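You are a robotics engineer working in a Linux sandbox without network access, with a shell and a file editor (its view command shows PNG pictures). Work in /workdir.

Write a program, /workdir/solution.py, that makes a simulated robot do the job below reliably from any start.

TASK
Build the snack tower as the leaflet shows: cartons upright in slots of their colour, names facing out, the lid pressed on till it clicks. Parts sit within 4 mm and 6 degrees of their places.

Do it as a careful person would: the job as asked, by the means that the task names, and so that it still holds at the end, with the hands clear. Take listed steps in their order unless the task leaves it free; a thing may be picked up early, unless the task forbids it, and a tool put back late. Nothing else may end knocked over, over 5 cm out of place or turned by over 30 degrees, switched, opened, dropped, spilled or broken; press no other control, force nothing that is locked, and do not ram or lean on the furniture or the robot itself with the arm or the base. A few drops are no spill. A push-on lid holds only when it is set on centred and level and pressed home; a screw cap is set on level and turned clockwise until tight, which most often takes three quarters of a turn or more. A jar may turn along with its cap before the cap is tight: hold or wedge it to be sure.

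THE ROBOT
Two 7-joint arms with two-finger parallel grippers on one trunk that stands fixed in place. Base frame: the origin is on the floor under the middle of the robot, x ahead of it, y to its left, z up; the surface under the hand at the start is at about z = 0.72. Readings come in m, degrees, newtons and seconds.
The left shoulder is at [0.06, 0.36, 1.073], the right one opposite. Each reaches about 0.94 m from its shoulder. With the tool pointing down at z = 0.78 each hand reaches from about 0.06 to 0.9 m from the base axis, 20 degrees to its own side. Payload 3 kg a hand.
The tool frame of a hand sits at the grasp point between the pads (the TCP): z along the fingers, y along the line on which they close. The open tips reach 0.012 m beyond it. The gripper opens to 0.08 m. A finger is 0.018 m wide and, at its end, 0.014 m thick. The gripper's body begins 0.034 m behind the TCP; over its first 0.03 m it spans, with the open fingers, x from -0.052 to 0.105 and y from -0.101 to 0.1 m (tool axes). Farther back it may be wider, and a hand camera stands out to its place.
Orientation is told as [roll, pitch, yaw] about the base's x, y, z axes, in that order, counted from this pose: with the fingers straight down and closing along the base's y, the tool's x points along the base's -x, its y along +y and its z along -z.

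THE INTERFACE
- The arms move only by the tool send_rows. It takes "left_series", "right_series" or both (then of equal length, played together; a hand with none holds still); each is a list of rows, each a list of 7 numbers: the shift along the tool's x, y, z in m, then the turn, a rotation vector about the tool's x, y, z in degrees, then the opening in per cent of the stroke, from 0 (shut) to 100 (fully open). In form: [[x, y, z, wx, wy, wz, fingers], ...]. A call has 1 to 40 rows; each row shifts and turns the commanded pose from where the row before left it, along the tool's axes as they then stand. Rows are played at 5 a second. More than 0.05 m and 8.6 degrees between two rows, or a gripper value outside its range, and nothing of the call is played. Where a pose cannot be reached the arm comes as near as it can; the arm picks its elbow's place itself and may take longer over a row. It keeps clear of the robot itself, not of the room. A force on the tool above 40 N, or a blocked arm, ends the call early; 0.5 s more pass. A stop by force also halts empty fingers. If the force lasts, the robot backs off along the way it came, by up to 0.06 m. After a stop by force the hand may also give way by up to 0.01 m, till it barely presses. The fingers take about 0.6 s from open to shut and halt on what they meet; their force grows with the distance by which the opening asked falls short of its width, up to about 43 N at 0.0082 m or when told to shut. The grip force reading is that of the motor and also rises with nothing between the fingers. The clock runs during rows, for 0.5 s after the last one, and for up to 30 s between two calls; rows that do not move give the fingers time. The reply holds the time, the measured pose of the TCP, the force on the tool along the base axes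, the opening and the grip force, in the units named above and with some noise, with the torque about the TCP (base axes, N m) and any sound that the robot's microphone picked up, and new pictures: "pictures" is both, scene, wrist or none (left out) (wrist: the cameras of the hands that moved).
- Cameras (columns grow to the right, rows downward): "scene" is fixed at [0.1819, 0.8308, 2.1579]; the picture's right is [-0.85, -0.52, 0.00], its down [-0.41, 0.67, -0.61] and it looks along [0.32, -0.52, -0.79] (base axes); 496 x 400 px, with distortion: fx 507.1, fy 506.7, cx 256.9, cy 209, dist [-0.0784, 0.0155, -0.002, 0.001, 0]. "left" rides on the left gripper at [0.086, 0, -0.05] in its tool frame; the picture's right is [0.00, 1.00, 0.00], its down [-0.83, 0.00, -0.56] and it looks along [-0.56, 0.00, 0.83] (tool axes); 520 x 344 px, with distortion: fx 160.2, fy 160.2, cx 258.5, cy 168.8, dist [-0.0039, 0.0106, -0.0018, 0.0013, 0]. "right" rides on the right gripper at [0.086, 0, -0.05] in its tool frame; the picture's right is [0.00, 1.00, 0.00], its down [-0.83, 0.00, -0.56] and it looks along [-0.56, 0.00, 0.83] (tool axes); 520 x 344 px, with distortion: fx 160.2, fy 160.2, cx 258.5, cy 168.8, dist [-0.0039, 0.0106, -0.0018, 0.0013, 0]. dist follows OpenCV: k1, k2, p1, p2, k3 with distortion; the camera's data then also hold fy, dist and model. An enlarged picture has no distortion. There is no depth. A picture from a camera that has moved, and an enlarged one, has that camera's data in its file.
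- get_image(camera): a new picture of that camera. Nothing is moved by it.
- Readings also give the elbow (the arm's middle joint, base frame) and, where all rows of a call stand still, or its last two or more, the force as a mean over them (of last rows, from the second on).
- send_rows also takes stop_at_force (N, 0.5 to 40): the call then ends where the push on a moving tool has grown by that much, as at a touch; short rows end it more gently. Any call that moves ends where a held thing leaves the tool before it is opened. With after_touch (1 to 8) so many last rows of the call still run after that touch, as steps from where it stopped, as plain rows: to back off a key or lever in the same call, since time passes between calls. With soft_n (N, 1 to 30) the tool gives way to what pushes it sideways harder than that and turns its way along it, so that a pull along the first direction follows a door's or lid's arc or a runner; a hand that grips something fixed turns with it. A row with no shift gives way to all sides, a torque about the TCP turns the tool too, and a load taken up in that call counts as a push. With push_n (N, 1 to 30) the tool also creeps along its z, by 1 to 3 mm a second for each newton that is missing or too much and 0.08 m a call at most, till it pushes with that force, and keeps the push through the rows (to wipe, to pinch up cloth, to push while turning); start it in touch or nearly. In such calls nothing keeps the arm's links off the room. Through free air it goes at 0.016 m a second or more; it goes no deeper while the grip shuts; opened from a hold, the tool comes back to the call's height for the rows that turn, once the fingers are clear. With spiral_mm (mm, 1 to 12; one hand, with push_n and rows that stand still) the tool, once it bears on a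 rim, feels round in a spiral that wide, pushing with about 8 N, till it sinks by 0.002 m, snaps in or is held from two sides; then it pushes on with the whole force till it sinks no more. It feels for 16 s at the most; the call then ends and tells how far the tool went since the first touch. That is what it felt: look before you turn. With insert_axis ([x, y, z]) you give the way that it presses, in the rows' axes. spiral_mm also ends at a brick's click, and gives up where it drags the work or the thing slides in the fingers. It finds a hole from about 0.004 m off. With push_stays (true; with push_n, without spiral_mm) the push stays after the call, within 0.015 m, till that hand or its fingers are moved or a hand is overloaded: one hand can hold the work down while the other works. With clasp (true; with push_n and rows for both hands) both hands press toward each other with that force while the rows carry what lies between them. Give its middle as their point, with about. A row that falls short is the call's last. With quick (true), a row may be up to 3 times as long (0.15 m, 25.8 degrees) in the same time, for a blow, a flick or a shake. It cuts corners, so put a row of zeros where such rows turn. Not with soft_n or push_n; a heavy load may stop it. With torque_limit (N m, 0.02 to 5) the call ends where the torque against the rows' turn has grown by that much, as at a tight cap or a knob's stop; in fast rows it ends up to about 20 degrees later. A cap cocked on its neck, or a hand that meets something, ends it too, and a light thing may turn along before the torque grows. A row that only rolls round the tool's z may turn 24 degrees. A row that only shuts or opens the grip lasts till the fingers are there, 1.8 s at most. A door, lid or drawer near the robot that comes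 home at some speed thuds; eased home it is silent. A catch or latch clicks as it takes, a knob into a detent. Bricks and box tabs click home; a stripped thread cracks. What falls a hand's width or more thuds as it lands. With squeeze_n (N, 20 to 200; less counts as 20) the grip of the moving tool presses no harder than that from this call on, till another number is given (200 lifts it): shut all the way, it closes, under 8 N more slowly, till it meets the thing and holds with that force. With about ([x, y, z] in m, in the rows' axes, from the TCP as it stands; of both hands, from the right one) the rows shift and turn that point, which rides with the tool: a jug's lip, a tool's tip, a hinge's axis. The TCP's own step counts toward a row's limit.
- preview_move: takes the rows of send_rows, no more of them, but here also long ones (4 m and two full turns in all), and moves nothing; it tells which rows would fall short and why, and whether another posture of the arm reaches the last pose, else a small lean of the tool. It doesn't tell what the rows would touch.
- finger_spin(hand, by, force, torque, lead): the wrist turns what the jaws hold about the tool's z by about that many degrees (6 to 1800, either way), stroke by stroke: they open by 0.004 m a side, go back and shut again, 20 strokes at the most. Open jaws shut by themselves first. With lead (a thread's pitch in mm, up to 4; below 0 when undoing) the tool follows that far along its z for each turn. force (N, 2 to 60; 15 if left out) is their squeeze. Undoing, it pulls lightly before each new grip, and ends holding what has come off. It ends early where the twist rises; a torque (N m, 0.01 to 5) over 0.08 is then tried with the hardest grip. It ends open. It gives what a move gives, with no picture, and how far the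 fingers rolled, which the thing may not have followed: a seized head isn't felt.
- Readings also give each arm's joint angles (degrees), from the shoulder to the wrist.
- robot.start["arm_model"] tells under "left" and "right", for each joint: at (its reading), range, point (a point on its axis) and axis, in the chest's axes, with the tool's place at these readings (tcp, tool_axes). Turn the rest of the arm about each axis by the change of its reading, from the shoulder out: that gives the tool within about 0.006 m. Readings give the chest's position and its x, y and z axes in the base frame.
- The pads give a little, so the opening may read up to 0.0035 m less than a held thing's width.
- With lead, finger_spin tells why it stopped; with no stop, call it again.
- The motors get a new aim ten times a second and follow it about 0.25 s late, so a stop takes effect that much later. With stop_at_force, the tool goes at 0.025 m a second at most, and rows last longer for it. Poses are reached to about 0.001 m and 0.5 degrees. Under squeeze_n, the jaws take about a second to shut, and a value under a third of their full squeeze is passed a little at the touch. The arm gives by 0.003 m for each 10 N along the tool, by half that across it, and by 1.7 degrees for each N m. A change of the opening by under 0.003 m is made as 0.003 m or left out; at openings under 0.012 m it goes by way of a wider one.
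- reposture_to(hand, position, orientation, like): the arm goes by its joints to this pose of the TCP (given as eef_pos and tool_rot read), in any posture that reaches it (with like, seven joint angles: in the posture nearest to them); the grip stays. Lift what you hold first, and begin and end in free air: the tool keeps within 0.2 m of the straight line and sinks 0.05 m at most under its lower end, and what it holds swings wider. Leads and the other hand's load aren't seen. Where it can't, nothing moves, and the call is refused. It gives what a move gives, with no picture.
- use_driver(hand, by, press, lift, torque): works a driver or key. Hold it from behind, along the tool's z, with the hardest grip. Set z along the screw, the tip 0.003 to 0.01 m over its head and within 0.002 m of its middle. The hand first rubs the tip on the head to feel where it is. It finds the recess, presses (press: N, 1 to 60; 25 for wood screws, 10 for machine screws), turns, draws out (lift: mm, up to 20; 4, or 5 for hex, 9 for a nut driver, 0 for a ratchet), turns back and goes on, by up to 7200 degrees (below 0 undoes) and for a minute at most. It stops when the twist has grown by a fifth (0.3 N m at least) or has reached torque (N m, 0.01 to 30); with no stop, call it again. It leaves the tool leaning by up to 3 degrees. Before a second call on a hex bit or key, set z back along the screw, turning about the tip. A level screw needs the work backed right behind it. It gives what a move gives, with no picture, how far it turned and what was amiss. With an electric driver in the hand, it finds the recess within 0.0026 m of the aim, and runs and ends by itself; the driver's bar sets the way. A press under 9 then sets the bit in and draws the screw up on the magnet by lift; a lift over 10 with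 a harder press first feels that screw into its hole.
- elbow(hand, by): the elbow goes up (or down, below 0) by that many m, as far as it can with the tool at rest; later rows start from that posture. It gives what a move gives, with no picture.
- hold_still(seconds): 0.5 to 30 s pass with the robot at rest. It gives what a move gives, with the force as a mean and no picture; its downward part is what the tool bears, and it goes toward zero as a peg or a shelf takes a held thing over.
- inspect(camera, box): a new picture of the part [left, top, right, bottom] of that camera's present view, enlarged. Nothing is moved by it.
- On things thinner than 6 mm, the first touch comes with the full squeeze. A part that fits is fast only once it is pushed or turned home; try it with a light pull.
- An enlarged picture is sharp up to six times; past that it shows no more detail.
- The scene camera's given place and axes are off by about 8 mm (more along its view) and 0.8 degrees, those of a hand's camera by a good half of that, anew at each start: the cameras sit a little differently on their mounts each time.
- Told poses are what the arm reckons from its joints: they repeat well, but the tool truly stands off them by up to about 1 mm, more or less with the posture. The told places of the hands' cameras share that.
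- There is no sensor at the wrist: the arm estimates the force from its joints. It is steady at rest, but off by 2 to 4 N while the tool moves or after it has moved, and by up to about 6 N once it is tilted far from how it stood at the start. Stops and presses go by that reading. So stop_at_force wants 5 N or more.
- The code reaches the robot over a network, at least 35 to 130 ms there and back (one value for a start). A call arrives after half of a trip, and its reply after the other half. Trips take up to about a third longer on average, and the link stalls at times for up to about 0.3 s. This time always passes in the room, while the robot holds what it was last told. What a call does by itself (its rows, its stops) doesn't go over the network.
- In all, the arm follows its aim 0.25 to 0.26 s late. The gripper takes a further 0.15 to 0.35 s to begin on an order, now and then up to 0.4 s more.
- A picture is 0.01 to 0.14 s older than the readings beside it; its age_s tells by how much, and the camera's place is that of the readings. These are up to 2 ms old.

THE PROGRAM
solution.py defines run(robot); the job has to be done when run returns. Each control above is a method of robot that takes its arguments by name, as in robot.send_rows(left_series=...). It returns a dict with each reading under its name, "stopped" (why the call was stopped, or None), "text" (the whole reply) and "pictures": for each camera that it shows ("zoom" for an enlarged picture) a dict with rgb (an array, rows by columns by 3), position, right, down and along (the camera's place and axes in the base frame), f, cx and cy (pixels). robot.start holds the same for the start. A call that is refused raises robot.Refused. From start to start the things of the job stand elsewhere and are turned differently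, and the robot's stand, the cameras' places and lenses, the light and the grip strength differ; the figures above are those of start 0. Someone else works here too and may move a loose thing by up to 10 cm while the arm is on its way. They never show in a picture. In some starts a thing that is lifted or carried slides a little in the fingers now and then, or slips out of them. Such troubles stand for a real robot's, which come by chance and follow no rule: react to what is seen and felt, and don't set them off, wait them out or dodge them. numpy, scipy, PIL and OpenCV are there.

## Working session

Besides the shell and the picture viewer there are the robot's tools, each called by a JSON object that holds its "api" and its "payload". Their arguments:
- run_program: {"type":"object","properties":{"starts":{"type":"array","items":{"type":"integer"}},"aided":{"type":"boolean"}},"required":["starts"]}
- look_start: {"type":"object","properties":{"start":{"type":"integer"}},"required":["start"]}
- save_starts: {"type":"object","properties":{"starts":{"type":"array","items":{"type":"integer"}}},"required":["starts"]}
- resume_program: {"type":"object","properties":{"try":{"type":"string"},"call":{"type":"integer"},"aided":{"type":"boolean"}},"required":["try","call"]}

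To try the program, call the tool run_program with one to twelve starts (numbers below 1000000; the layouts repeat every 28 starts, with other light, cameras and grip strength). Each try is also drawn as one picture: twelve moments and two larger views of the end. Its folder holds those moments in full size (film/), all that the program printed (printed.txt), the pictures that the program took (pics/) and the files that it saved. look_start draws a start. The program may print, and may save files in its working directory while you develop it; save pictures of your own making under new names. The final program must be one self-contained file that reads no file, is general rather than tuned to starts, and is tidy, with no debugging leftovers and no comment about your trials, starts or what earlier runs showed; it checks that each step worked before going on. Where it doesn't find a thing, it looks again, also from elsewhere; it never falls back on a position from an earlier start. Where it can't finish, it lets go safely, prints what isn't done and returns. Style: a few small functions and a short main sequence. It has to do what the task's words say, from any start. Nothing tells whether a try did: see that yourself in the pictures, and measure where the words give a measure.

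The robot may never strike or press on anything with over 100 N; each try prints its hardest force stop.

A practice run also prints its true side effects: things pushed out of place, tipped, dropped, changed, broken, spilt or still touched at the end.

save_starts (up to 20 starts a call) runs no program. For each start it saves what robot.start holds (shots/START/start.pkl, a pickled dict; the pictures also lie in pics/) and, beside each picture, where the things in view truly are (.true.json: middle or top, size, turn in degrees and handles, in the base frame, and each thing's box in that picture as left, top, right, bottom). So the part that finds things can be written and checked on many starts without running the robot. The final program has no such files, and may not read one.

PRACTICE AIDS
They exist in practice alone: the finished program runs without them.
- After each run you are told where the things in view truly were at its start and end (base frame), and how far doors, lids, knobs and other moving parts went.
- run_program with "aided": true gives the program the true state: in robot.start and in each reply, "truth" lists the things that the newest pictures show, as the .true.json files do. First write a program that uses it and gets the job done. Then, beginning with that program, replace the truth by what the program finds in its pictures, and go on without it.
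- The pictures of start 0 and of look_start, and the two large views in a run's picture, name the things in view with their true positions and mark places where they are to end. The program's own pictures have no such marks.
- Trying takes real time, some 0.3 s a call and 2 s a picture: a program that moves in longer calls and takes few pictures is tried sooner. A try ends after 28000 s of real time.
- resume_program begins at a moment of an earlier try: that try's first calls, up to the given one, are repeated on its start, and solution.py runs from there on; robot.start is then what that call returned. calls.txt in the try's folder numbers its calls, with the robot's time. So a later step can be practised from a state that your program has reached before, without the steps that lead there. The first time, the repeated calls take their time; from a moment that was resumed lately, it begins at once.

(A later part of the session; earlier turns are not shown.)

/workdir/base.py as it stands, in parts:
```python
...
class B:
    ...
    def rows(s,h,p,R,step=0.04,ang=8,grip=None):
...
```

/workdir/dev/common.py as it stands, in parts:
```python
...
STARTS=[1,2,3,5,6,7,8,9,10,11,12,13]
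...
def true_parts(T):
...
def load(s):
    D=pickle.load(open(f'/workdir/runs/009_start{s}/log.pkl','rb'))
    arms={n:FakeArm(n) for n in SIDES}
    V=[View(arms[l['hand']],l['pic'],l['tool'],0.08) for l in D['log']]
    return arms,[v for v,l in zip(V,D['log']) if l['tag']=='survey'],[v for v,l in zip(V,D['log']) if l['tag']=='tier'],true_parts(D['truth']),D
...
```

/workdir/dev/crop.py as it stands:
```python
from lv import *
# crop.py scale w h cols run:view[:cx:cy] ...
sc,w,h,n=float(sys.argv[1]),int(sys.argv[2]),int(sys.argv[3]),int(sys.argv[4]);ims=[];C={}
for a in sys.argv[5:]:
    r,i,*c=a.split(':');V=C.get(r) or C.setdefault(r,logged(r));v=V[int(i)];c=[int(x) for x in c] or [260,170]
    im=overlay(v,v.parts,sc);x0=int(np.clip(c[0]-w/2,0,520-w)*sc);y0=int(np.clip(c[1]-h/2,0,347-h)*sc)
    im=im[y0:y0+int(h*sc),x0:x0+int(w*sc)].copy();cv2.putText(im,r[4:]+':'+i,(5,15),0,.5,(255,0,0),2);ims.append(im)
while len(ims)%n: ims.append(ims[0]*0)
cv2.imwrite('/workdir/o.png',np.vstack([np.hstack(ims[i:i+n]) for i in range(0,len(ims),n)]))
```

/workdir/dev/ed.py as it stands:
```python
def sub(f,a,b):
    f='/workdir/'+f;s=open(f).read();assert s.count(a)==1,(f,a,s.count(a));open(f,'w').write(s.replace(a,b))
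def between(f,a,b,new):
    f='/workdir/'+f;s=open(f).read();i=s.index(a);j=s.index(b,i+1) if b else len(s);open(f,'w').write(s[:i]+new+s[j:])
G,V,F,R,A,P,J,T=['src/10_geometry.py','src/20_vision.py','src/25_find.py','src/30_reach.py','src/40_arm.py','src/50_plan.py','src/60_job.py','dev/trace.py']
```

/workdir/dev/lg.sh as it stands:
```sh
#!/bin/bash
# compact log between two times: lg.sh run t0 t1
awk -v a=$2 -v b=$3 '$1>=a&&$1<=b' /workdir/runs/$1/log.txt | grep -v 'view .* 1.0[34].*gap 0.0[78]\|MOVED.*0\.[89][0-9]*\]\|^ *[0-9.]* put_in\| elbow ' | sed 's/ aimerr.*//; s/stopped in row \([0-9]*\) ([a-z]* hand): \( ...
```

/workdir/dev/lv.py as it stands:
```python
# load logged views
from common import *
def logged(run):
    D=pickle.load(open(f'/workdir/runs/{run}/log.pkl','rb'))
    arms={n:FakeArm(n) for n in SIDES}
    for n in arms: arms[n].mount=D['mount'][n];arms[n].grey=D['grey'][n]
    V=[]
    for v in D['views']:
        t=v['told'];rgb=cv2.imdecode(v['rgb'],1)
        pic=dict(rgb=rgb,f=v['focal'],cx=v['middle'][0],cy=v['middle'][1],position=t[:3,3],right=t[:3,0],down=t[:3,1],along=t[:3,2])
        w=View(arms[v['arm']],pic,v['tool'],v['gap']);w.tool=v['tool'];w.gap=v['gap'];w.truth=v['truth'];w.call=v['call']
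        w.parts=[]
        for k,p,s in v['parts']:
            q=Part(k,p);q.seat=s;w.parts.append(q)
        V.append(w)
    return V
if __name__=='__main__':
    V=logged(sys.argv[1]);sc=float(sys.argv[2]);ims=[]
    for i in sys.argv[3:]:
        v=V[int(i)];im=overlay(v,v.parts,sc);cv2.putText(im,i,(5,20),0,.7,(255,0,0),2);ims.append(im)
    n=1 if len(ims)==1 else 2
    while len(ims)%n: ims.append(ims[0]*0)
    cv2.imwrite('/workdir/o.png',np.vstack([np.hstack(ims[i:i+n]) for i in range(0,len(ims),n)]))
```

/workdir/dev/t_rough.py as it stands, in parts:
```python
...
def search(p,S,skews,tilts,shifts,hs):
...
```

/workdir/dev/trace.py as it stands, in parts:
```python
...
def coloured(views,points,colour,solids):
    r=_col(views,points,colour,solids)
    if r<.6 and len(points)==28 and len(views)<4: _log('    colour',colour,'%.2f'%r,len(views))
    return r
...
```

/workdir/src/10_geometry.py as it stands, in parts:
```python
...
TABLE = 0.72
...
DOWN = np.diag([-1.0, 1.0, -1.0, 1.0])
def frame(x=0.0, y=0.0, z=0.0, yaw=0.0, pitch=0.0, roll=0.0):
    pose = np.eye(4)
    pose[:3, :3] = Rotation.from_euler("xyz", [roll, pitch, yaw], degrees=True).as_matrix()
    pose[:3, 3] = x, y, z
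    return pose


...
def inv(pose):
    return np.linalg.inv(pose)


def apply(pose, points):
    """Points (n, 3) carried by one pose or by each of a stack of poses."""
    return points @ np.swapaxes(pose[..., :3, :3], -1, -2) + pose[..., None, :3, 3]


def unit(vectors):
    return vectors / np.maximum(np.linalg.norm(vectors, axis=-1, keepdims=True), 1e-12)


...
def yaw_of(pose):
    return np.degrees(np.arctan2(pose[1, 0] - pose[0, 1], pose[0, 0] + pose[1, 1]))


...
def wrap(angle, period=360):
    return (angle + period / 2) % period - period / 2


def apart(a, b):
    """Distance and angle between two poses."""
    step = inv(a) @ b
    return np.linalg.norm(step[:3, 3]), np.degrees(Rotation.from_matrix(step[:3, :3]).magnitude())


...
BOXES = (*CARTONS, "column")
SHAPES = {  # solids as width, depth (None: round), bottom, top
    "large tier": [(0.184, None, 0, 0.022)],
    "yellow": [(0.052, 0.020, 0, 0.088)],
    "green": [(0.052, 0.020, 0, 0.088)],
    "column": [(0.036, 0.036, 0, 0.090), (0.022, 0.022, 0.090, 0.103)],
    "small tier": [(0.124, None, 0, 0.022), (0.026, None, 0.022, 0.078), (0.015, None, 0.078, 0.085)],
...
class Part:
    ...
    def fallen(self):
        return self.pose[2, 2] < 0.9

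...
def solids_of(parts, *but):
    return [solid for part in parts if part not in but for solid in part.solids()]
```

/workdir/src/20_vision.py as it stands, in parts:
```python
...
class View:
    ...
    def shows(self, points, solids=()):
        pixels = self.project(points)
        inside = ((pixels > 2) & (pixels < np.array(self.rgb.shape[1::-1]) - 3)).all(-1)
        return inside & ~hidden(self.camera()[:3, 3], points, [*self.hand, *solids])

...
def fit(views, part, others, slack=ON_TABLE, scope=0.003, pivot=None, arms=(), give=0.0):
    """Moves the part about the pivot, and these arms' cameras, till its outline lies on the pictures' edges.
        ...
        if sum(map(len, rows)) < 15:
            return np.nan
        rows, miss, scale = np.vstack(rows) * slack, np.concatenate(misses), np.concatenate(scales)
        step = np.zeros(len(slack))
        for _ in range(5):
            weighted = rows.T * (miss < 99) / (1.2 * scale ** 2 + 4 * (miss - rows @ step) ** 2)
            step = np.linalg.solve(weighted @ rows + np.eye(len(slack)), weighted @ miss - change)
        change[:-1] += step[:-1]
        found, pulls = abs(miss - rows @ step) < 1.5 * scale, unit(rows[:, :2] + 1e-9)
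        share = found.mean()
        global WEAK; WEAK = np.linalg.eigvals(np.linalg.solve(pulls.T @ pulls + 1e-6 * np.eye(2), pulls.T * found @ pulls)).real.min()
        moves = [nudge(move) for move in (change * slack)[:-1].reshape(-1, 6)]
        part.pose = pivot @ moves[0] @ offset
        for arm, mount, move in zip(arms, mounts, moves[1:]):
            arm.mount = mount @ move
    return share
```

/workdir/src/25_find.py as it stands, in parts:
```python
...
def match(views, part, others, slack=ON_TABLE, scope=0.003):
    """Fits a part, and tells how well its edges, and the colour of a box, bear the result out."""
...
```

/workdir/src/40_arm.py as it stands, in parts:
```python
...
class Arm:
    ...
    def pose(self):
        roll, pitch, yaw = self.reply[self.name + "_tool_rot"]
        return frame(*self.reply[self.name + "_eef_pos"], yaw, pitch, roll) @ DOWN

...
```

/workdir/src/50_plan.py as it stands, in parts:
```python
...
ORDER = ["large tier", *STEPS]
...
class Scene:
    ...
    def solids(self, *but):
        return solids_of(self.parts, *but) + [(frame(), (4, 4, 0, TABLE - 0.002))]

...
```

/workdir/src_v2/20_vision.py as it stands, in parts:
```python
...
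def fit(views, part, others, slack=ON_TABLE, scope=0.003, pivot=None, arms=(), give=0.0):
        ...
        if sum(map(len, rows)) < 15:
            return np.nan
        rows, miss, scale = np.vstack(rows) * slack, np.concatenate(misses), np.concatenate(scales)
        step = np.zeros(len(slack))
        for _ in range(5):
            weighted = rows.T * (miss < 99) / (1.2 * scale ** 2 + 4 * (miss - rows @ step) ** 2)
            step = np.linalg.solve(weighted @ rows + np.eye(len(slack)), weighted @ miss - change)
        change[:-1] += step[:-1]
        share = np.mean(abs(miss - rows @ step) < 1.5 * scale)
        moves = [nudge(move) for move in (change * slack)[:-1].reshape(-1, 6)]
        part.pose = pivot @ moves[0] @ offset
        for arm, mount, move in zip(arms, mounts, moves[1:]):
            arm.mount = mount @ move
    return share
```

View /workdir/o.png

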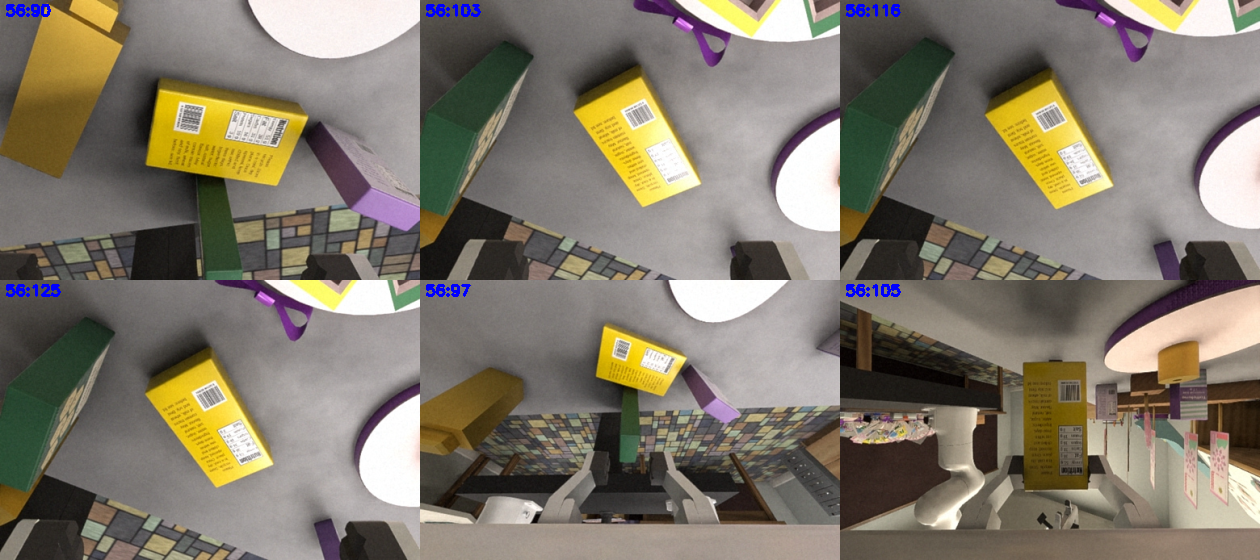

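```bash
cd /workdir/dev && cat > t_x.py <<'E'
from lv import *
V=logged('026_start56')
for i in (90,103,116,125):
    v=V[i];p=[q for q in v.parts if q.kind=='yellow' and q.fallen()][0];o=solids_of(v.parts,p)
    t=copy(p);s=fit([v],t,o)
    width, depth, _, height = SHAPES['yellow'][0]
    pts=apply(t.pose,np.array(list(product(np.linspace(-0.5, 0.5, 6), (-0.2, 0.2), np.linspace(0, 1, 8))))*[width,depth,height])
    print(i,s,coloured([v],pts,'yellow',o+t.solids()),v.shows(pts,o+t.solids()).sum(),match([v],copy(p),o))
E
python3 t_x.py; cat t_weak.py; dev=1; cd ..; dev/lg.sh 026_start59 0 3000 | cut -c1-170 | tail -42
```

```text
90 0.979381443298969 0.69215745 26 0.979381443298969
103 0.8118811881188119 0.71844953 26 0.8118811881188119
116 0.6732673267326733 0.115384616 26 0.38842345464347616
125 0.6633663366336634 0.13728215 26 0.45534176814674154
from lv import *
import common
R={}
for run in sys.argv[1:]:
    V=logged(run);sets=[('survey',V[:8],V[14].parts if V[14].parts else V[16].parts,None)]
    for n,v in enumerate(V):
        if v.parts and v.tool[2,3]<.9:
            p=min([p for p in v.parts if p.kind in ORDER[1:]],key=lambda p:np.linalg.norm(p.pose[:2,3]-v.tool[:2,3]))
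            if np.linalg.norm(p.pose[:2,3]-v.tool[:2,3])<.015 and p.seat is None and p.pose[2,3]<TABLE+.008: sets.append(('hover',[v],v.parts,[p]))
    for tag,W,parts,only in sets:
        for p in only or [p for p in parts if p.kind in ORDER]:
            for d in (0,.012,.02,.03) if p.kind in CARTONS else (0,):
                q=Part(p.kind,p.pose@frame(x=d));s=match(W,q,solids_of(parts,p),LEANING if p.kind=='topper' else ON_TABLE)
                if d and apart(q.pose,p.pose)[0]<.004: continue
                R.setdefault((tag,'carton' if p.kind in CARTONS else p.kind,d),[]).append((s,common.WEAK))
for k in sorted(R):
    a=np.array(R[k]);a=a[np.isfinite(a[:,0])];pc=[0,2,10,50] if not k[2] else [50,90,98,100]
    print(k,len(a),'share',np.percentile(a[:,0],pc).round(2),'weak',np.percentile(a[:,1],pc).round(2),'cap',np.percentile(np.minimum(a[:,0],a[:,1]+.15),pc).round(2))
 take yellow cost 10.3 side 1 tilt 90 w52 (0.5818 -0.0858 0.7300 y-141.1 t90.0) -> None (0.6231 -0.0380 0.7300 y-60.0 t90.
178 v24 c71 e4  confirm yellow 0.60 [-0.1 0.0 1.0 | 0.0 0.2 -0.0] ERR [-0.5 0.3 1. ] yaw -180 tilt 90/90
 put_down call 74
188 v25 c76 e42  measure_load yellow 0.97 [0.2 1.0 -2.0 | 3.3 -0.4 0.8] ERR [ 1.6 1.1 -0.6] yaw -180 tilt 90/93
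 hold [0.2 1.0 -2.0 | 3.3 -0.4 0.8] ERR [ 1.6 1.1 -0.6] yaw -180 tilt 90/93
194 v26 c81 e35  confirm yellow 0.83 [-0.1 0.0 0.6 | 0.0 0.8 0.0] ERR [0.7 0.3 1. ] yaw 180 tilt 90/90
 study call 81
202 v27 c83 e56  confirm yellow 0.63 [0.7 0.0 2.2 | 0.0 -0.3 -0.0] ERR [-0.9 -1.2 1. ] yaw 179 tilt 90/90
 contrasts yellow [0. 0.8]
 take yellow cost 2.6 side 1 tilt 45 w52 (0.6210 -0.0399 0.7300 y-59.5 t90.0) -> None (0.5850 -0.1050 0.7200 y-30.0 t0.0)
205 v28 c85 e20  confirm yellow 0.66 [0.2 0.0 -1.2 | 0.0 0.4 0.0] ERR [ 0.3 -1.1 1. ] yaw 180 tilt 90/90
 put_down call 88
218 v29 c92 e30  measure_load yellow 1.00 [0.8 -3.6 -0.4 | -0.7 0.5 -0.3] ERR [ 0.3 -3.7 0.1] yaw 180 tilt 1/1
 hold [0.8 -3.6 -0.4 | -0.7 0.5 -0.3] ERR [ 0.3 -3.7 0.1] yaw 180 tilt 1/1
224 v30 c97 e31  confirm yellow 1.00 [-1.4 -0.3 0.0 | 0.0 0.0 -0.4] ERR [-1.5 -2.1 0. ] yaw 179 tilt 0/0
 take green cost 0.1 side -1 tilt 0 w20 (0.5832 0.0494 0.7200 y101.7 t0.0) -> None (0.5832 0.0494 0.8000 y101.7 t0.0) call
241 v31 c102 e47  confirm green 0.95 [-0.1 -0.3 0.0 | 0.0 0.0 -1.1] ERR [ 0.5 -0.6 0. ] yaw -0 tilt 0/0
 MOVED call 108 green cracker carton [0.7, 0.084, 0.73] 69.0 tilt 90
 MOVED call 108 green cracker carton [0.66, 0.053, 0.744] 99.0 tilt 81
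 DROPPED green
 empty_hands call 109
 survey call 109
 confirm green 0.25 [-1.4 -1.5 0.0 | 0.0 0.0 -4.7] ERR [-74.7 -4.7 20. ] yaw -3 tilt 81/0
 confirm green 0.41 [0.8 1.2 0.0 | 0.0 0.0 -2.4] ERR [-11.8 50.9 20. ] yaw -35 tilt 81/0
 FALLEN green (0.6167 0.0479 0.7362 y115.1 t81.7)ERR [-0. -0.3 -1.5] yaw 16 tilt 81/82
 FALLEN green (0.6583 0.1001 0.7300 y68.7 t90.0)ERR [-0.7 0.1 0. ] yaw -0 tilt 90/90
 stand_up call 127
 study call 127
329 v40 c130 e16  confirm green 0.75 [1.2 -0.4 -0.2 | 0.4 1.2 0.2] ERR [-0.5 1.9 -1.5] yaw 17 tilt 81/82
 contrasts green [0. 0.8]
 study call 130
336 v41 c134 e51  confirm green 0.70 [0.3 0.0 1.3 | 0.0 -0.3 -0.0] ERR [ 0.5 -0.3 0. ] yaw -1 tilt 90/90
 contrasts green [0. 0.]
344 v42 c138 e54  confirm green 0.74 [-0.9 0.0 -1.6 | 0.0 0.4 0.0] ERR [-1.2 -0.2 0. ] yaw -0 tilt 90/90
 contrasts green [0. 0.]
349 v43 c140 e11  confirm green 0.70 [-0.2 0.0 1.7 | 0.0 0.3 0.0] ERR [ 0.4 -0.8 0. ] yaw 0 tilt 90/90
 contrasts green [0. 0.]
355 v44 c142 e56  confirm green 0.74 [-0.1 0.0 -1.7 | 0.0 -0.2 -0.0] ERR [-1.3 -0.4 0. ] yaw -0 tilt 90/90
 contrasts green [0. 0.]
 RAISED Stuck the print on a green carton can't be read
 withdraw call 142
 empty_hands call 142
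```

```bash
cd /workdir/dev && python3 - <<'E'
from ed import *
sub(V,'''        found, pulls = abs(miss - rows @ step) < 1.5 * scale, unit(rows[:, :2] + 1e-9)
        share = found.mean()
        global WEAK; WEAK = np.linalg.eigvals(np.linalg.solve(pulls.T @ pulls + 1e-6 * np.eye(2), pulls.T * found @ pulls)).real.min()
''','''        share = np.mean(abs(miss - rows @ step) < 1.5 * scale)
''')
E
cat > t_rival.py <<'E'
from lv import *
rng=np.random.default_rng(0)
R=[]
for run in sys.argv[1:]:
    V=logged(run)
    for n,v in enumerate(V):
        if v.parts and v.tool[2,3]<.9:
            p=min([p for p in v.parts if p.kind in ORDER[1:]],key=lambda p:np.linalg.norm(p.pose[:2,3]-v.tool[:2,3]))
            if p.kind in BOXES and np.linalg.norm(p.pose[:2,3]-v.tool[:2,3])<.015 and p.seat is None and p.pose[2,3]<TABLE+.008:
                o=solids_of(v.parts,p)
                for d in (0,rng.choice([-1,1])*rng.uniform(.008,.035)):
                    q=Part(p.kind,p.pose@frame(x=d,y=(d!=0)*rng.normal()*.002));s=match([v],q,o)
                    if d and (apart(q.pose,p.pose)[0]<.004 or not s>.5): continue
                    best=0
                    for x in (-.03,-.02,-.01,.01,.02,.03):
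                        r=Part(p.kind,q.pose@frame(x=x));t=match([v],r,o)
                        if apart(r.pose,q.pose)[0]>.005 and t>best: best=t
                    R.append((run,n,p.kind,d,s,best))
for r in R:
    if (r[3]==0)==(r[5]>r[4]+.03): print(*r[:3],np.round(r[3:],3))
for tr in (True,False):
    a=np.array([r[5]-r[4] for r in R if (r[3]==0)==tr]);print(tr,len(a),np.percentile(a,[0,2,10,50,90,98,100]).round(2))
E
export OMP_NUM_THREADS=1; time python3 t_rival.py 025_start28 025_start30 025_start31 025_start32 025_start33 025_start34 025_start36 025_start37 025_start38 025_start39 025_start40 025_start41
```

```text
025_start28 63 purple [0.    0.829 0.9  ]
025_start28 63 purple [0.017 0.806 0.805]
025_start31 62 purple [0.    0.931 1.   ]
025_start33 34 green [0.013 0.723 0.536]
025_start34 32 green [0.01  0.88  0.687]
025_start36 36 green [0.    0.63  0.675]
025_start37 39 green [0.    0.763 0.804]
025_start37 43 column [-0.009  0.538  0.357]
025_start38 46 green [0.    0.659 0.928]
True 154 [nan nan nan nan nan nan nan]
False 57 [-0.19 -0.19  0.09  0.27  0.39  0.44  0.44]
real	0m36.064s
user	0m35.655s
sys	0m0.416s
```

```bash
cd /workdir/dev && cat > t_x.py <<'E'
from lv import *
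for run,n in [('025_start28',63),('025_start31',62),('025_start36',36),('025_start37',39),('025_start38',46)]:
    V=logged(run);v=V[n]
    p=min([p for p in v.parts if p.kind in ORDER[1:]],key=lambda p:np.linalg.norm(p.pose[:2,3]-v.tool[:2,3]));o=solids_of(v.parts,p)
    T=min([t for t in true_parts(v.truth) if t.kind==p.kind],key=lambda t:np.linalg.norm(t.pose[:2,3]-p.pose[:2,3]))
    e=lambda P:((inv(p.pose)@P)[:2,3]*1000).round(1)
    print(run,n,'true at',e(T.pose),'tilt',np.degrees(np.arccos(-v.tool[2,2])).round(),'rel yaw',wrap(yaw_of(v.tool@DOWN)-yaw_of(p.pose)).round())
    for x in (0,-.03,-.02,-.01,.01,.02,.03):
        r=Part(p.kind,p.pose@frame(x=x));t=match([v],r,o);print('   ',x,round(t,2),e(r.pose),end='')
    print()
E
python3 t_x.py; python3 crop.py 2.5 160 130 3 025_start28:63:260:200 025_start31:62:260:200 025_start36:36:260:200 025_start37:39:260:200 025_start38:46:260:200
```

```text
025_start28 63 true at [-0.   0.2] tilt 0.0 rel yaw 180.0
    0 0.83 [1.4 0.5]    -0.03 0.0 [-36.4   0.6]    -0.02 0.5 [-18.8   0.7]    -0.01 0.88 [1.4 0.5]    0.01 0.83 [8.7 0.8]    0.02 0.81 [18.4  1.3]    0.03 0.56 [38.5  1. ]
025_start31 62 true at [-1.4 -0.7] tilt 10.0 rel yaw 0.0
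    0 0.93 [-0.8 -0.2]    -0.03 nan [-30.  -0.]    -0.02 0.94 [-21.8  -0.7]    -0.01 0.97 [-0.8 -0.2]    0.01 0.78 [9.5 0. ]    0.02 0.83 [15.3 -0.2]    0.03 0.0 [37.1  0.1]
025_start36 36 true at [ 1.4 -1.3] tilt 30.0 rel yaw 180.0
    0 0.63 [-0.4 -0.3]    -0.03 0.47 [-28.4  -2.3]    -0.02 0.66 [-17.1  -1.9]    -0.01 0.7 [-2.7 -0.1]    0.01 0.7 [ 2.2 -0.6]    0.02 0.62 [18.4 -1.6]    0.03 0.59 [28.7  0.4]
025_start37 39 true at [-1.  0.] tilt 10.0 rel yaw 180.0
    0 0.76 [-1.6 -0.6]    -0.03 0.55 [-32.6   1.2]    -0.02 0.62 [-15.2  -1.6]    -0.01 0.8 [-7.7 -0.1]    0.01 0.8 [ 1.6 -0.7]    0.02 0.72 [19.4 -1.8]    0.03 0.58 [28.5 -2.3]
025_start38 46 true at [ 7.5 -2.6] tilt 10.0 rel yaw 1.0
    0 0.66 [-1.2 -0.9]    -0.03 0.58 [-30.7  -1. ]    -0.02 0.62 [-16.2  -1.1]    -0.01 0.61 [-6.9 -1.4]    0.01 0.93 [ 9.2 -1.7]    0.02 0.9 [12.7 -1.6]    0.03 0.65 [22.9 -1.6]
```

View /workdir/o.png

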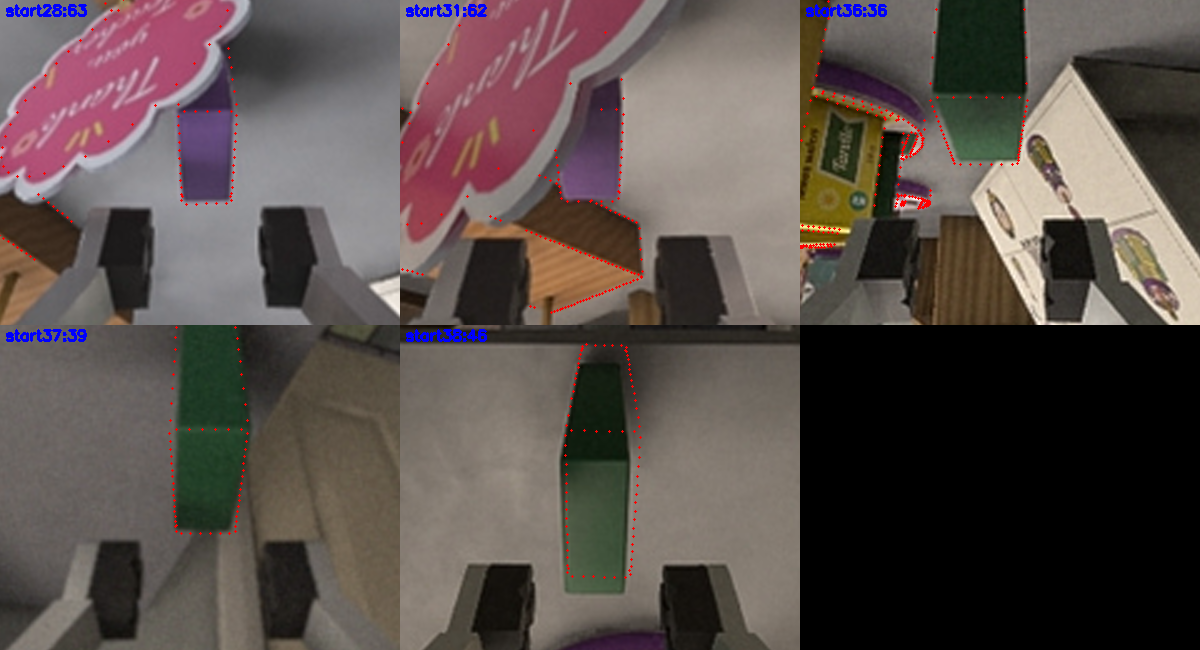

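```bash
cd /workdir/dev && cat > t_x.py <<'E'
from common import *
for s in STARTS:
    D=pickle.load(open(f'/workdir/runs/009_start{s}/log.pkl','rb'))
    print(s,[(t['name'].split()[0],t['yaw'],t['centre']) for t in D['truth'] if t['name'].split()[0] in('pink','large')])
print([t for t in D['truth'] if t['name'].split()[0] in('pink','large')])
E
python3 t_x.py; cat plan_test.py; cat ../runs/025_start28/calls.txt | tail -3
```

```text
1 [('large', -90.0, [0.796, -0.02, 0.731]), ('pink', -90.0, [0.676, -0.295, 0.78])]
2 [('large', -90.0, [0.746, 0.08, 0.731]), ('pink', -90.0, [0.626, -0.195, 0.78])]
3 [('large', -3.0, [0.755, -0.103, 0.731]), ('pink', -90.0, [0.626, -0.395, 0.78])]
5 [('large', -90.0, [0.696, -0.02, 0.731]), ('pink', -90.0, [0.576, -0.296, 0.78])]
6 [('large', 90.0, [0.776, -0.003, 0.731]), ('pink', -90.0, [0.676, -0.395, 0.78])]
7 [('large', -90.0, [0.696, -0.07, 0.731]), ('pink', -90.0, [0.576, -0.345, 0.78])]
8 [('large', -92.0, [0.798, -0.102, 0.731]), ('pink', -90.0, [0.676, -0.395, 0.78])]
9 [('large', -90.0, [0.796, 0.03, 0.731]), ('pink', -90.0, [0.676, -0.245, 0.78])]
10 [('large', -9.0, [0.752, -0.079, 0.731]), ('pink', -90.0, [0.626, -0.395, 0.78])]
11 [('large', -90.0, [0.746, 0.03, 0.731]), ('pink', -90.0, [0.626, -0.245, 0.78])]
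12 [('large', -84.0, [0.732, 0.009, 0.731]), ('pink', -90.0, [0.626, -0.296, 0.78])]
13 [('large', -89.0, [0.737, -0.011, 0.731]), ('pink', -90.0, [0.626, -0.295, 0.78])]
[{'name': 'large round tier', 'centre': [0.737, -0.011, 0.731], 'size': [0.181, 0.201, 0.022], 'yaw': -89.0, 'tilt': 0, 'foot_top_z': [0.72, 0.742]}, {'name': 'pink thank-you topper', 'centre': [0.626, -0.295, 0.78], 'size': [0.062, 0.005, 0.109], 'yaw': -90.0, 'tilt': 1, 'foot_top_z': [0.726, 0.835]}]
exec(open('/workdir/dev/common.py').read())
W=pickle.load(open('dev/worlds.pkl','rb'))
def say(m):
    t=np.degrees(np.arccos(-m.grip.hold[2,2]));sk=wrap(yaw_of(m.grip.hold@DOWN),90) if m.part.kind in CARTONS else 0
    return '%s%s%s:%s%.0f%s/%.1f'%(m.part.kind[0],'>' if m.seat is not None else '-ASIDE',m.seat if m.seat is not None else '','l' if m.grip.side>0 else 'r',t,'s%.0f'%sk if abs(sk)>3 else '',m.cost)
def sim(parts):
    t=time.time();sc=Scene(parts);o=[];tier=sc.one('large tier')
    m,hit=sc.tier_move()
    o.append('x%.3f y%.3f yaw%.0f now %.1f'%(*tier.pose[:2,3],yaw_of(tier.pose),sc.hardship(tier.pose)))
    if m.part:
        o.append('DRAG %s %.0f c%.1f then %.1f'%(((m.end-tier.pose)[:2,3]*1000).round(),wrap(yaw_of(m.end)-yaw_of(tier.pose)),m.cost,sc.hardship(m.end)))
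        for p in hit:
            a=sc.aside(p,None,m.end,keep_clear=tier.solids())
            if a.cost==np.inf: o.append('FAIL hit');break
            p.pose=a.end;o.append(say(a))
        tier.pose=m.end
    o.append('(%.0fs)'%(time.time()-t))
    for k in STEPS:
        for n in range(12):
            if not sc.open_seats(k): break
            m=sc.rescue(k)
            if m: o.append('RESCUE')
            m=m or sc.next_move(k)
            if m.cost==np.inf: return o+['FAIL',k]
            m.part.pose,m.part.seat=m.end,m.seat
            if m.seat is None or m.cost>2.5: o.append(say(m))
        else: return o+['FAIL LOOP',k]
    return o+['(%.0fs)'%(time.time()-t)]
if __name__=='__main__':
  for s in map(int,sys.argv[1:]):
    print(s,*sim([Part(k,p) for k,p in W[s]]),flush=True)
316 578.3 s elbow
317 579.2 s send_rows
318 584.4 s send_rows
```

```bash
cd /workdir/runs && grep -H "Looking again\|Stopped\|again" */printed.txt | cut -c1-140 | tail -60; ls | wc -l
```

```text
021_start29/printed.txt:Looking again: the yellow did not go in
021_start29/printed.txt:Looking again: stopped in row 4 (left hand): the held thing left the tool; the commanded pose is now the measured on
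021_start29/printed.txt:Looking again: stopped in row 4 (right hand): the held thing left the tool; the commanded pose is now the measured o
021_start29/printed.txt:Looking again: stopped in row 9 (right hand): the held thing left the tool; the commanded pose is now the measured o
021_start29/printed.txt:Stopped: not found: purple
025_start32/printed.txt:Looking again: stopped in row 7 (left hand): the held thing left the tool; the commanded pose is now the measured on
025_start32/printed.txt:Stopped: not found: yellow
025_start34/printed.txt:Looking again: stopped in row 4 (right hand): the held thing left the tool; the commanded pose is now the measured o
025_start36/printed.txt:Looking again: stopped in row 4 (right hand): the held thing left the tool; the commanded pose is now the measured o
025_start38/printed.txt:Looking again: stopped in row 4 (left hand): the held thing left the tool; the commanded pose is now the measured on
025_start38/printed.txt:Looking again: the green did not go in
026_start56/printed.txt:again the yellow is not where it was
026_start56/printed.txt:again a purple is not where it was
026_start56/printed.txt:again a yellow is not where it was
026_start56/printed.txt:again a yellow is not where it was
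60
```

```bash
cd /workdir && dev/lg.sh 026_start56 60 240 | cut -c1-150 | head -40; grep -n "MOVED" runs/025_start38/log.txt | head; dev/lg.sh 025_start38 215 420 | cut -c1-150 | head -70
```

```text
67 v11 c27 e44 70 v12 c29 e33 73 v13 c31 e17  first_survey large tier 0.90 [0.0 0.1 0.0 | 0.0 0.0 0.0] ERR [12.9 -8. 0. ] yaw 120 tilt 0/0
 take green cost 0.0 side 1 tilt 0 w20 (0.6968 0.1522 0.7200 y-84.2 t0.0) -> None (0.6968 0.1522 0.8000 y-84.2 t0.0) call 3
85 v14 c35 e64  confirm green 0.93 [1.3 -0.2 0.0 | 0.0 0.0 -1.2] ERR [-0.2 -1.2 0. ] yaw -0 tilt 0/0
 MOVED call 41 green cracker carton [0.694, 0.183, 0.764] -85.0
 DROPPED green
 empty_hands call 42
 survey call 42
 confirm green 0.52 [-3.3 -1.0 0.0 | 0.0 0.0 0.3] ERR [ 1.5 -29. 0. ] yaw -0 tilt 0/0
 stand_up call 62
 take yellow cost 0.1 side -1 tilt 0 w52 (0.5727 0.0531 0.7200 y17.3 t0.0) -> None (0.5727 0.0531 0.8000 y17.3 t0.0) call
148 v23 c66 e46  confirm yellow 0.97 [-0.2 0.3 0.0 | 0.0 0.0 -0.3] ERR [-0.6 0.4 0. ] yaw 0 tilt 0/0
 check_around green 0.38 [-3.6 -1.2 0.0 | 0.0 0.0 -2.0] ERR [ 1.3 -28.7 0. ] yaw -2 tilt 0/0
 !call 70 right None heard: crack F [-0.4, -0.3, 1.1] [0.5724, 0.0534, 0.7969] gap 0.0468
 MOVED call 73 yellow wafer carton [0.559, 0.078, 0.73] 23.0 tilt 90
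 DROPPED yellow
 empty_hands call 74
 survey call 74
 confirm yellow 0.57 [-1.0 -0.8 0.0 | 0.0 0.0 2.6] ERR [ 12.6 -25.7 34. ] yaw -3 tilt 90/0
 confirm green 0.52 [-3.6 -1.9 0.0 | 0.0 0.0 -2.8] ERR [ 0.6 -28.8 0. ] yaw -3 tilt 0/0
 FALLEN yellow (0.5751 0.0372 0.7300 y-158.7 t90.0)ERR [0.1 0.2 0. ] yaw 178 tilt 90/90
 stand_up call 96
 study call 96
219 v30 c100 e19  put_in yellow 0.74 [-0.5 0.4 -0.4 | 0.2 -0.1 0.0] ERR [-0.9 0.6 -0.4] yaw 0
 take yellow cost 0.8 side -1 tilt 10 w52 (0.5802 0.1385 0.7200 y-51.9 t0.0) -> 1 (0.8142 -0.0460 0.7260 y111.2 t0.0) call
230 v31 c104 e30  confirm yellow 0.78 [-0.8 0.6 0.0 | 0.0 0.0 0.2] ERR [0.1 0.5 0. ] yaw 0
243 v32 c109 e29  measure_load yellow 1.00 [1.1 -0.3 -0.9 | -0.1 -0.3 -0.2] ERR [ 0.2 1.4 -0.2] yaw 0
 hold [1.1 -0.3 -0.9 | -0.1 -0.3 -0.2] ERR [ 0.2 1.4 -0.2] yaw 0
 confirm large tier 0.94 [-0.0 0.0 0.0 | 0.0 0.0 -0.2] ERR [ 0.2 0.7 -0. ] yaw -0
247 v33 c112 e32  measure_load yellow 0.99 [-0.4 -0.2 0.2 | -0.0 0.0 -0.1] ERR [ 0.6 1.4 -0.1] yaw -0
 hold [-0.4 -0.2 0.2 | -0.0 0.0 -0.1] ERR [ 0.6 1.4 -0.1] yaw -0
255 v34 c118 e32  put_in yellow 0.65 [-1.1 0.8 -0.1 | -0.2 -0.1 -2.6] ERR [-0.2 -0.6 -0.1] yaw -3
 take green cost 0.2 side 1 tilt 10 w20 (0.7222 0.1783 0.7200 y-90.1 t0.0) -> 1 (0.7638 -0.0052 0.7260 y171.0 t0.0) call 1
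270 v35 c123 e17  confirm green 0.93 [0.8 1.3 0.0 | 0.0 0.0 -0.2] ERR [ 1.5 -1.6 0. ] yaw -0
279 v36 c128 e52  measure_load green 0.97 [-0.2 0.8 -2.4 | -0.1 0.1 0.3] ERR [-2.3 -1.3 -1.4] yaw 1
 hold [-0.2 0.8 -2.4 | -0.1 0.1 0.3] ERR [-2.3 -1.3 -1.4] yaw 1
 confirm large tier 0.88 [0.1 -1.5 0.0 | 0.0 0.0 0.2] ERR [ 0. -0.8 -0. ] yaw 0
284 v37 c131 e51  measure_load green 1.00 [-0.1 -0.3 -0.1 | -0.3 0.0 0.1] ERR [-2. -1.4 -2.2] yaw 0 tilt 1
 hold [-0.1 -0.3 -0.1 | -0.3 0.0 0.1] ERR [-2. -1.4 -2.2] yaw 0 tilt 1
 !call 133 left row 7 the force on the tool F [0.2, 2.0, 0.2] [0.7634, -0.0069, 0.8159] gap 0.0192
288 v38 c135 e52  measure_load green 0.94 [-3.8 -0.0 -0.2 | 0.0 0.6 -0.1] ERR [ 2.3 -1.3 2.5] yaw 0 tilt 2
 hold [-3.8 -0.0 -0.2 | 0.0 0.6 -0.1] ERR [ 2.3 -1.3 2.5] yaw 0 tilt 2
 !call 137 left row 5 the force on the tool F [0.9, -0.8, 1.1] [0.7611, -0.0053, 0.8154] gap 0.0192
292 v39 c139 e53  measure_load green 0.95 [-4.0 0.4 -0.3 | 0.2 1.3 -0.2] ERR [ 4.3 -2. 3.1] yaw -0 tilt 1
 hold [-4.0 0.4 -0.3 | 0.2 1.3 -0.2] ERR [ 4.3 -2. 3.1] yaw -0 tilt 1
 !call 141 left row 5 the force on the tool F [-0.4, -0.2, 0.5] [0.7569, -0.0048, 0.8168] gap 0.0192
296 v40 c143 e53  measure_load green 0.95 [0.9 0.2 0.1 | 0.1 -0.5 -0.3] ERR [ 4.5 -2.1 0.9] yaw 0 tilt 5
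 hold [0.9 0.2 0.1 | 0.1 -0.5 -0.3] ERR [ 4.5 -2.1 0.9] yaw 0 tilt 5
 !call 145 left row 5 the force on the tool F [0.0, 0.5, -0.5] [0.7608, -0.0056, 0.8165] gap 0.0192
299 v41 c147 e52  measure_load green 0.83 [-3.1 0.3 0.2 | 0.3 1.3 -0.1] ERR [ 7.5 -2.9 2. ] yaw -0 tilt 5
 hold [-3.1 0.3 0.2 | 0.3 1.3 -0.1] ERR [ 7.5 -2.9 2. ] yaw -0 tilt 5
 !call 149 left row 5 the force on the tool F [-0.6, 0.8, 0.1] [0.7567, -0.006, 0.8161] gap 0.0192
303 v42 c151 e51  measure_load green 0.89 [0.9 -0.1 -0.2 | -0.2 -1.0 0.4] ERR [ 7.5 -2.9 0.8] yaw 0 tilt 7
 hold [0.9 -0.1 -0.2 | -0.2 -1.0 0.4] ERR [ 7.5 -2.9 0.8] yaw 0 tilt 7
 !call 153 left row 4 the force on the tool F [-0.7, -1.8, 1.3] [0.7568, -0.0036, 0.8162] gap 0.0192
307 v43 c155 e52  measure_load green 0.96 [0.0 0.6 0.0 | 0.1 -0.5 -1.0] ERR [ 7.5 -2.8 1.9] yaw -1 tilt 6
 hold [0.0 0.6 0.0 | 0.1 -0.5 -1.0] ERR [ 7.5 -2.8 1.9] yaw -1 tilt 6
 !call 157 left row 5 the force on the tool F [-0.8, 0.2, -1.4] [0.7532, -0.0041, 0.8164] gap 0.0192
311 v44 c159 e53  measure_load green 0.96 [3.7 0.3 0.1 | 0.3 -1.7 -0.0] ERR [ 5.8 -2.2 1.6] yaw -1 tilt 6
 hold [3.7 0.3 0.1 | 0.3 -1.7 -0.0] ERR [ 5.8 -2.2 1.6] yaw -1 tilt 6
 !call 161 left row 6 the force on the tool F [-1.2, -0.4, -0.9] [0.7616, -0.0052, 0.8159] gap 0.0192
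 RAISED Surprise the green did not go in
 empty_hands call 162
 put_down call 162
319 v45 c164 e12  measure_load green 0.82 [0.0 0.4 0.7 | 0.4 -0.0 0.1] ERR [1.8 5.4 2.1] yaw -1 tilt 5
 hold [0.0 0.4 0.7 | 0.4 -0.0 0.1] ERR [1.8 5.4 2.1] yaw -1 tilt 5
 !call 166 left row 8 the force on the tool F [0.3, 0.8, 1.1] [0.7245, 0.1765, 0.7971] gap 0.0192
326 v46 c169 e12  confirm green 0.65 [-0.4 -2.3 0.0 | 0.0 0.0 3.1] ERR [0.5 7.9 0. ] yaw 2
 survey call 169
 take green cost 0.2 side 1 tilt 10 w20 (0.7233 0.1741 0.7200 y-90.1 t0.0) -> 1 (0.7644 -0.0059 0.7260 y171.1 t0.0) call 1
380 v55 c192 e56  confirm green 0.92 [0.9 0.8 0.0 | 0.0 0.0 -0.3] ERR [ 1.1 -1.8 0. ] yaw -0
391 v56 c199 e47  measure_load green 0.96 [-0.2 0.7 -1.6 | -0.2 0.1 0.2] ERR [-1.2 -1. -1.2] yaw 0
 hold [-0.2 0.7 -1.6 | -0.2 0.1 0.2] ERR [-1.2 -1. -1.2] yaw 0
 confirm large tier 0.85 [-1.0 -1.0 0.0 | 0.0 0.0 0.1] ERR [-0.3 -0.8 -0. ] yaw 0
396 v57 c202 e47  measure_load green 1.00 [-0.1 -0.6 0.0 | -0.3 0.1 0.2] ERR [-1.3 -1.2 -0.7] yaw 1
 hold [-0.1 -0.6 0.0 | -0.3 0.1 0.2] ERR [-1.3 -1.2 -0.7] yaw 1
403 v58 c208 e49  put_in green 0.99 [-0.3 0.4 -0.5 | -0.4 0.3 0.2] ERR [ 0.1 -1.3 -0.5] yaw 0
 take green cost 0.6 side 1 tilt 0 w20 (0.5163 -0.2120 0.7200 y-111.0 t0.0) -> 2 (0.6925 -0.0944 0.7260 y-68.8 t0.0) call
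407 v59 c210 e34  confirm green 0.86 [1.7 0.1 0.0 | 0.0 0.0 -1.2] ERR [-0.2 -1.7 0. ] yaw -0
416 v60 c215 e11  measure_load green 1.00 [0.0 0.8 -0.6 | 0.0 0.0 0.3] ERR [ 1.3 -1.4 -0.7] yaw 1
 hold [0.0 0.8 -0.6 | 0.0 0.0 0.3] ERR [ 1.3 -1.4 -0.7] yaw 1
 confirm large tier 0.88 [0.8 0.5 0.0 | 0.0 0.0 -0.1] ERR [ 0.6 -0.5 -0. ] yaw 0
```

```bash
cd /workdir && cat > dev/t_miss.py <<'E'
import re,glob,sys
for f in sorted(glob.glob('/workdir/runs/02[1-5]_*/log.txt')):
    L=open(f).read().split('\n');cur=None;n=0
    for l in L:
        if re.search(r'\d take ',l): cur=l;H=[]
        if 'hold change' in l and cur: H.append(re.sub(r'.*ERR','',l))
        if 'fit put_in' in l or 'did not go in' in l:
            if len(H)>2: print(f[14:-8],re.sub(r'\(.*','',cur).strip());[print('     ',h) for h in H[1:]]
            H=[]
E
python3 dev/t_miss.py
```

```text
021_start29 175.8 take yellow cost 0.4 side 1 tilt 10 w20
       [ 2.7 -6.7 -2.2] yaw 0 tilt 1
       [ 3.3 -6.1 -1.4] yaw -0 tilt 2
       [ 3.4 -6.4 -1.6] yaw 0 tilt 3
       [ 3.4 -5.9 -1.5] yaw 1 tilt 1
       [ 3.5 -6.4 -1.4] yaw 1 tilt 1
       [ 3.1 -6.6 -1. ] yaw 1 tilt 2
       [ 3.6 -8.  -1.6] yaw 1 tilt 2
       [ 3.8 -7.5 -1.5] yaw 1 tilt 1
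021_start29 345.1 take green cost 0.0 side 1 tilt 0 w20
       [-3.3 -0.5 -2.9] yaw 0 tilt 1
       [-2.  -0.8 -0.9] yaw 0 tilt 1
       [-2.1 -1.4 -1. ] yaw 1 tilt 1
       [-2.7 -0.7 -1.4] yaw 1 tilt 0
021_start29 381.8 take green cost 1.2 side -1 tilt 0 w20
       [ 1.2  1.9 -2.5] yaw 1 tilt 1
       [ 0.2  2.2 -2.6] yaw 2 tilt 1
021_start35 82.4 take yellow cost 0.0 side 1 tilt 0 w52
       [-1.4 -2.9 -2.1] yaw 0 tilt 1
       [-1.7 -4.4 -2.6] yaw 1 tilt 2
       [-3.  -4.6 -3. ] yaw 1 tilt 4
       [-2.6 -4.4 -3.1] yaw 1 tilt 3
021_start35 226.3 take green cost 0.0 side -1 tilt 0 w20
       [ 0.4  3.3 -4. ] yaw 0 tilt 1
       [ 0.1  4.1 -4.9] yaw -0 tilt 3
021_start35 266.8 take green cost 0.0 side -1 tilt 0 w20
       [ 5.5  2.9 -6. ] yaw 0 tilt 2
       [ 5.   3.3 -6.1] yaw 0 tilt 4
       [ 4.6  3.5 -6.3] yaw 0 tilt 4
       [ 5.3  3.4 -4.7] yaw 0 tilt 3
021_start35 481.6 take purple cost 3.7 side 1 tilt 10 w38
       [-1.4 -0.3 -0.7] yaw 0 tilt 0
       [-3.2 -0.6 -1.5] yaw 0 tilt 0
       [-3.  -0.8 -1.9] yaw 1 tilt 1
       [-3.1 -0.7 -2.2] yaw 1 tilt 1
025_start30 121.8 take yellow cost 0.2 side 1 tilt 10 w20
       [-0.8 -0.6 -0.4] yaw -0 tilt 1
       [1.4 0.6 3.6] yaw -1 tilt 1
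025_start31 316.2 take column cost 0.2 side -1 tilt 10 w36
       [-0.3  0.3  0.5] yaw 180 tilt 0
       [-0.3  0.2  0.1] yaw -180 tilt 1
025_start38 255.2 take green cost 0.2 side 1 tilt 10 w20
       [-2.  -1.4 -2.2] yaw 0 tilt 1
       [ 2.3 -1.3  2.5] yaw 0 tilt 2
       [ 4.3 -2.   3.1] yaw -0 tilt 1
       [ 4.5 -2.1  0.9] yaw 0 tilt 5
       [ 7.5 -2.9  2. ] yaw -0 tilt 5
       [ 7.5 -2.9  0.8] yaw 0 tilt 7
       [ 7.5 -2.8  1.9] yaw -1 tilt 6
       [ 5.8 -2.2  1.6] yaw -1 tilt 6
```

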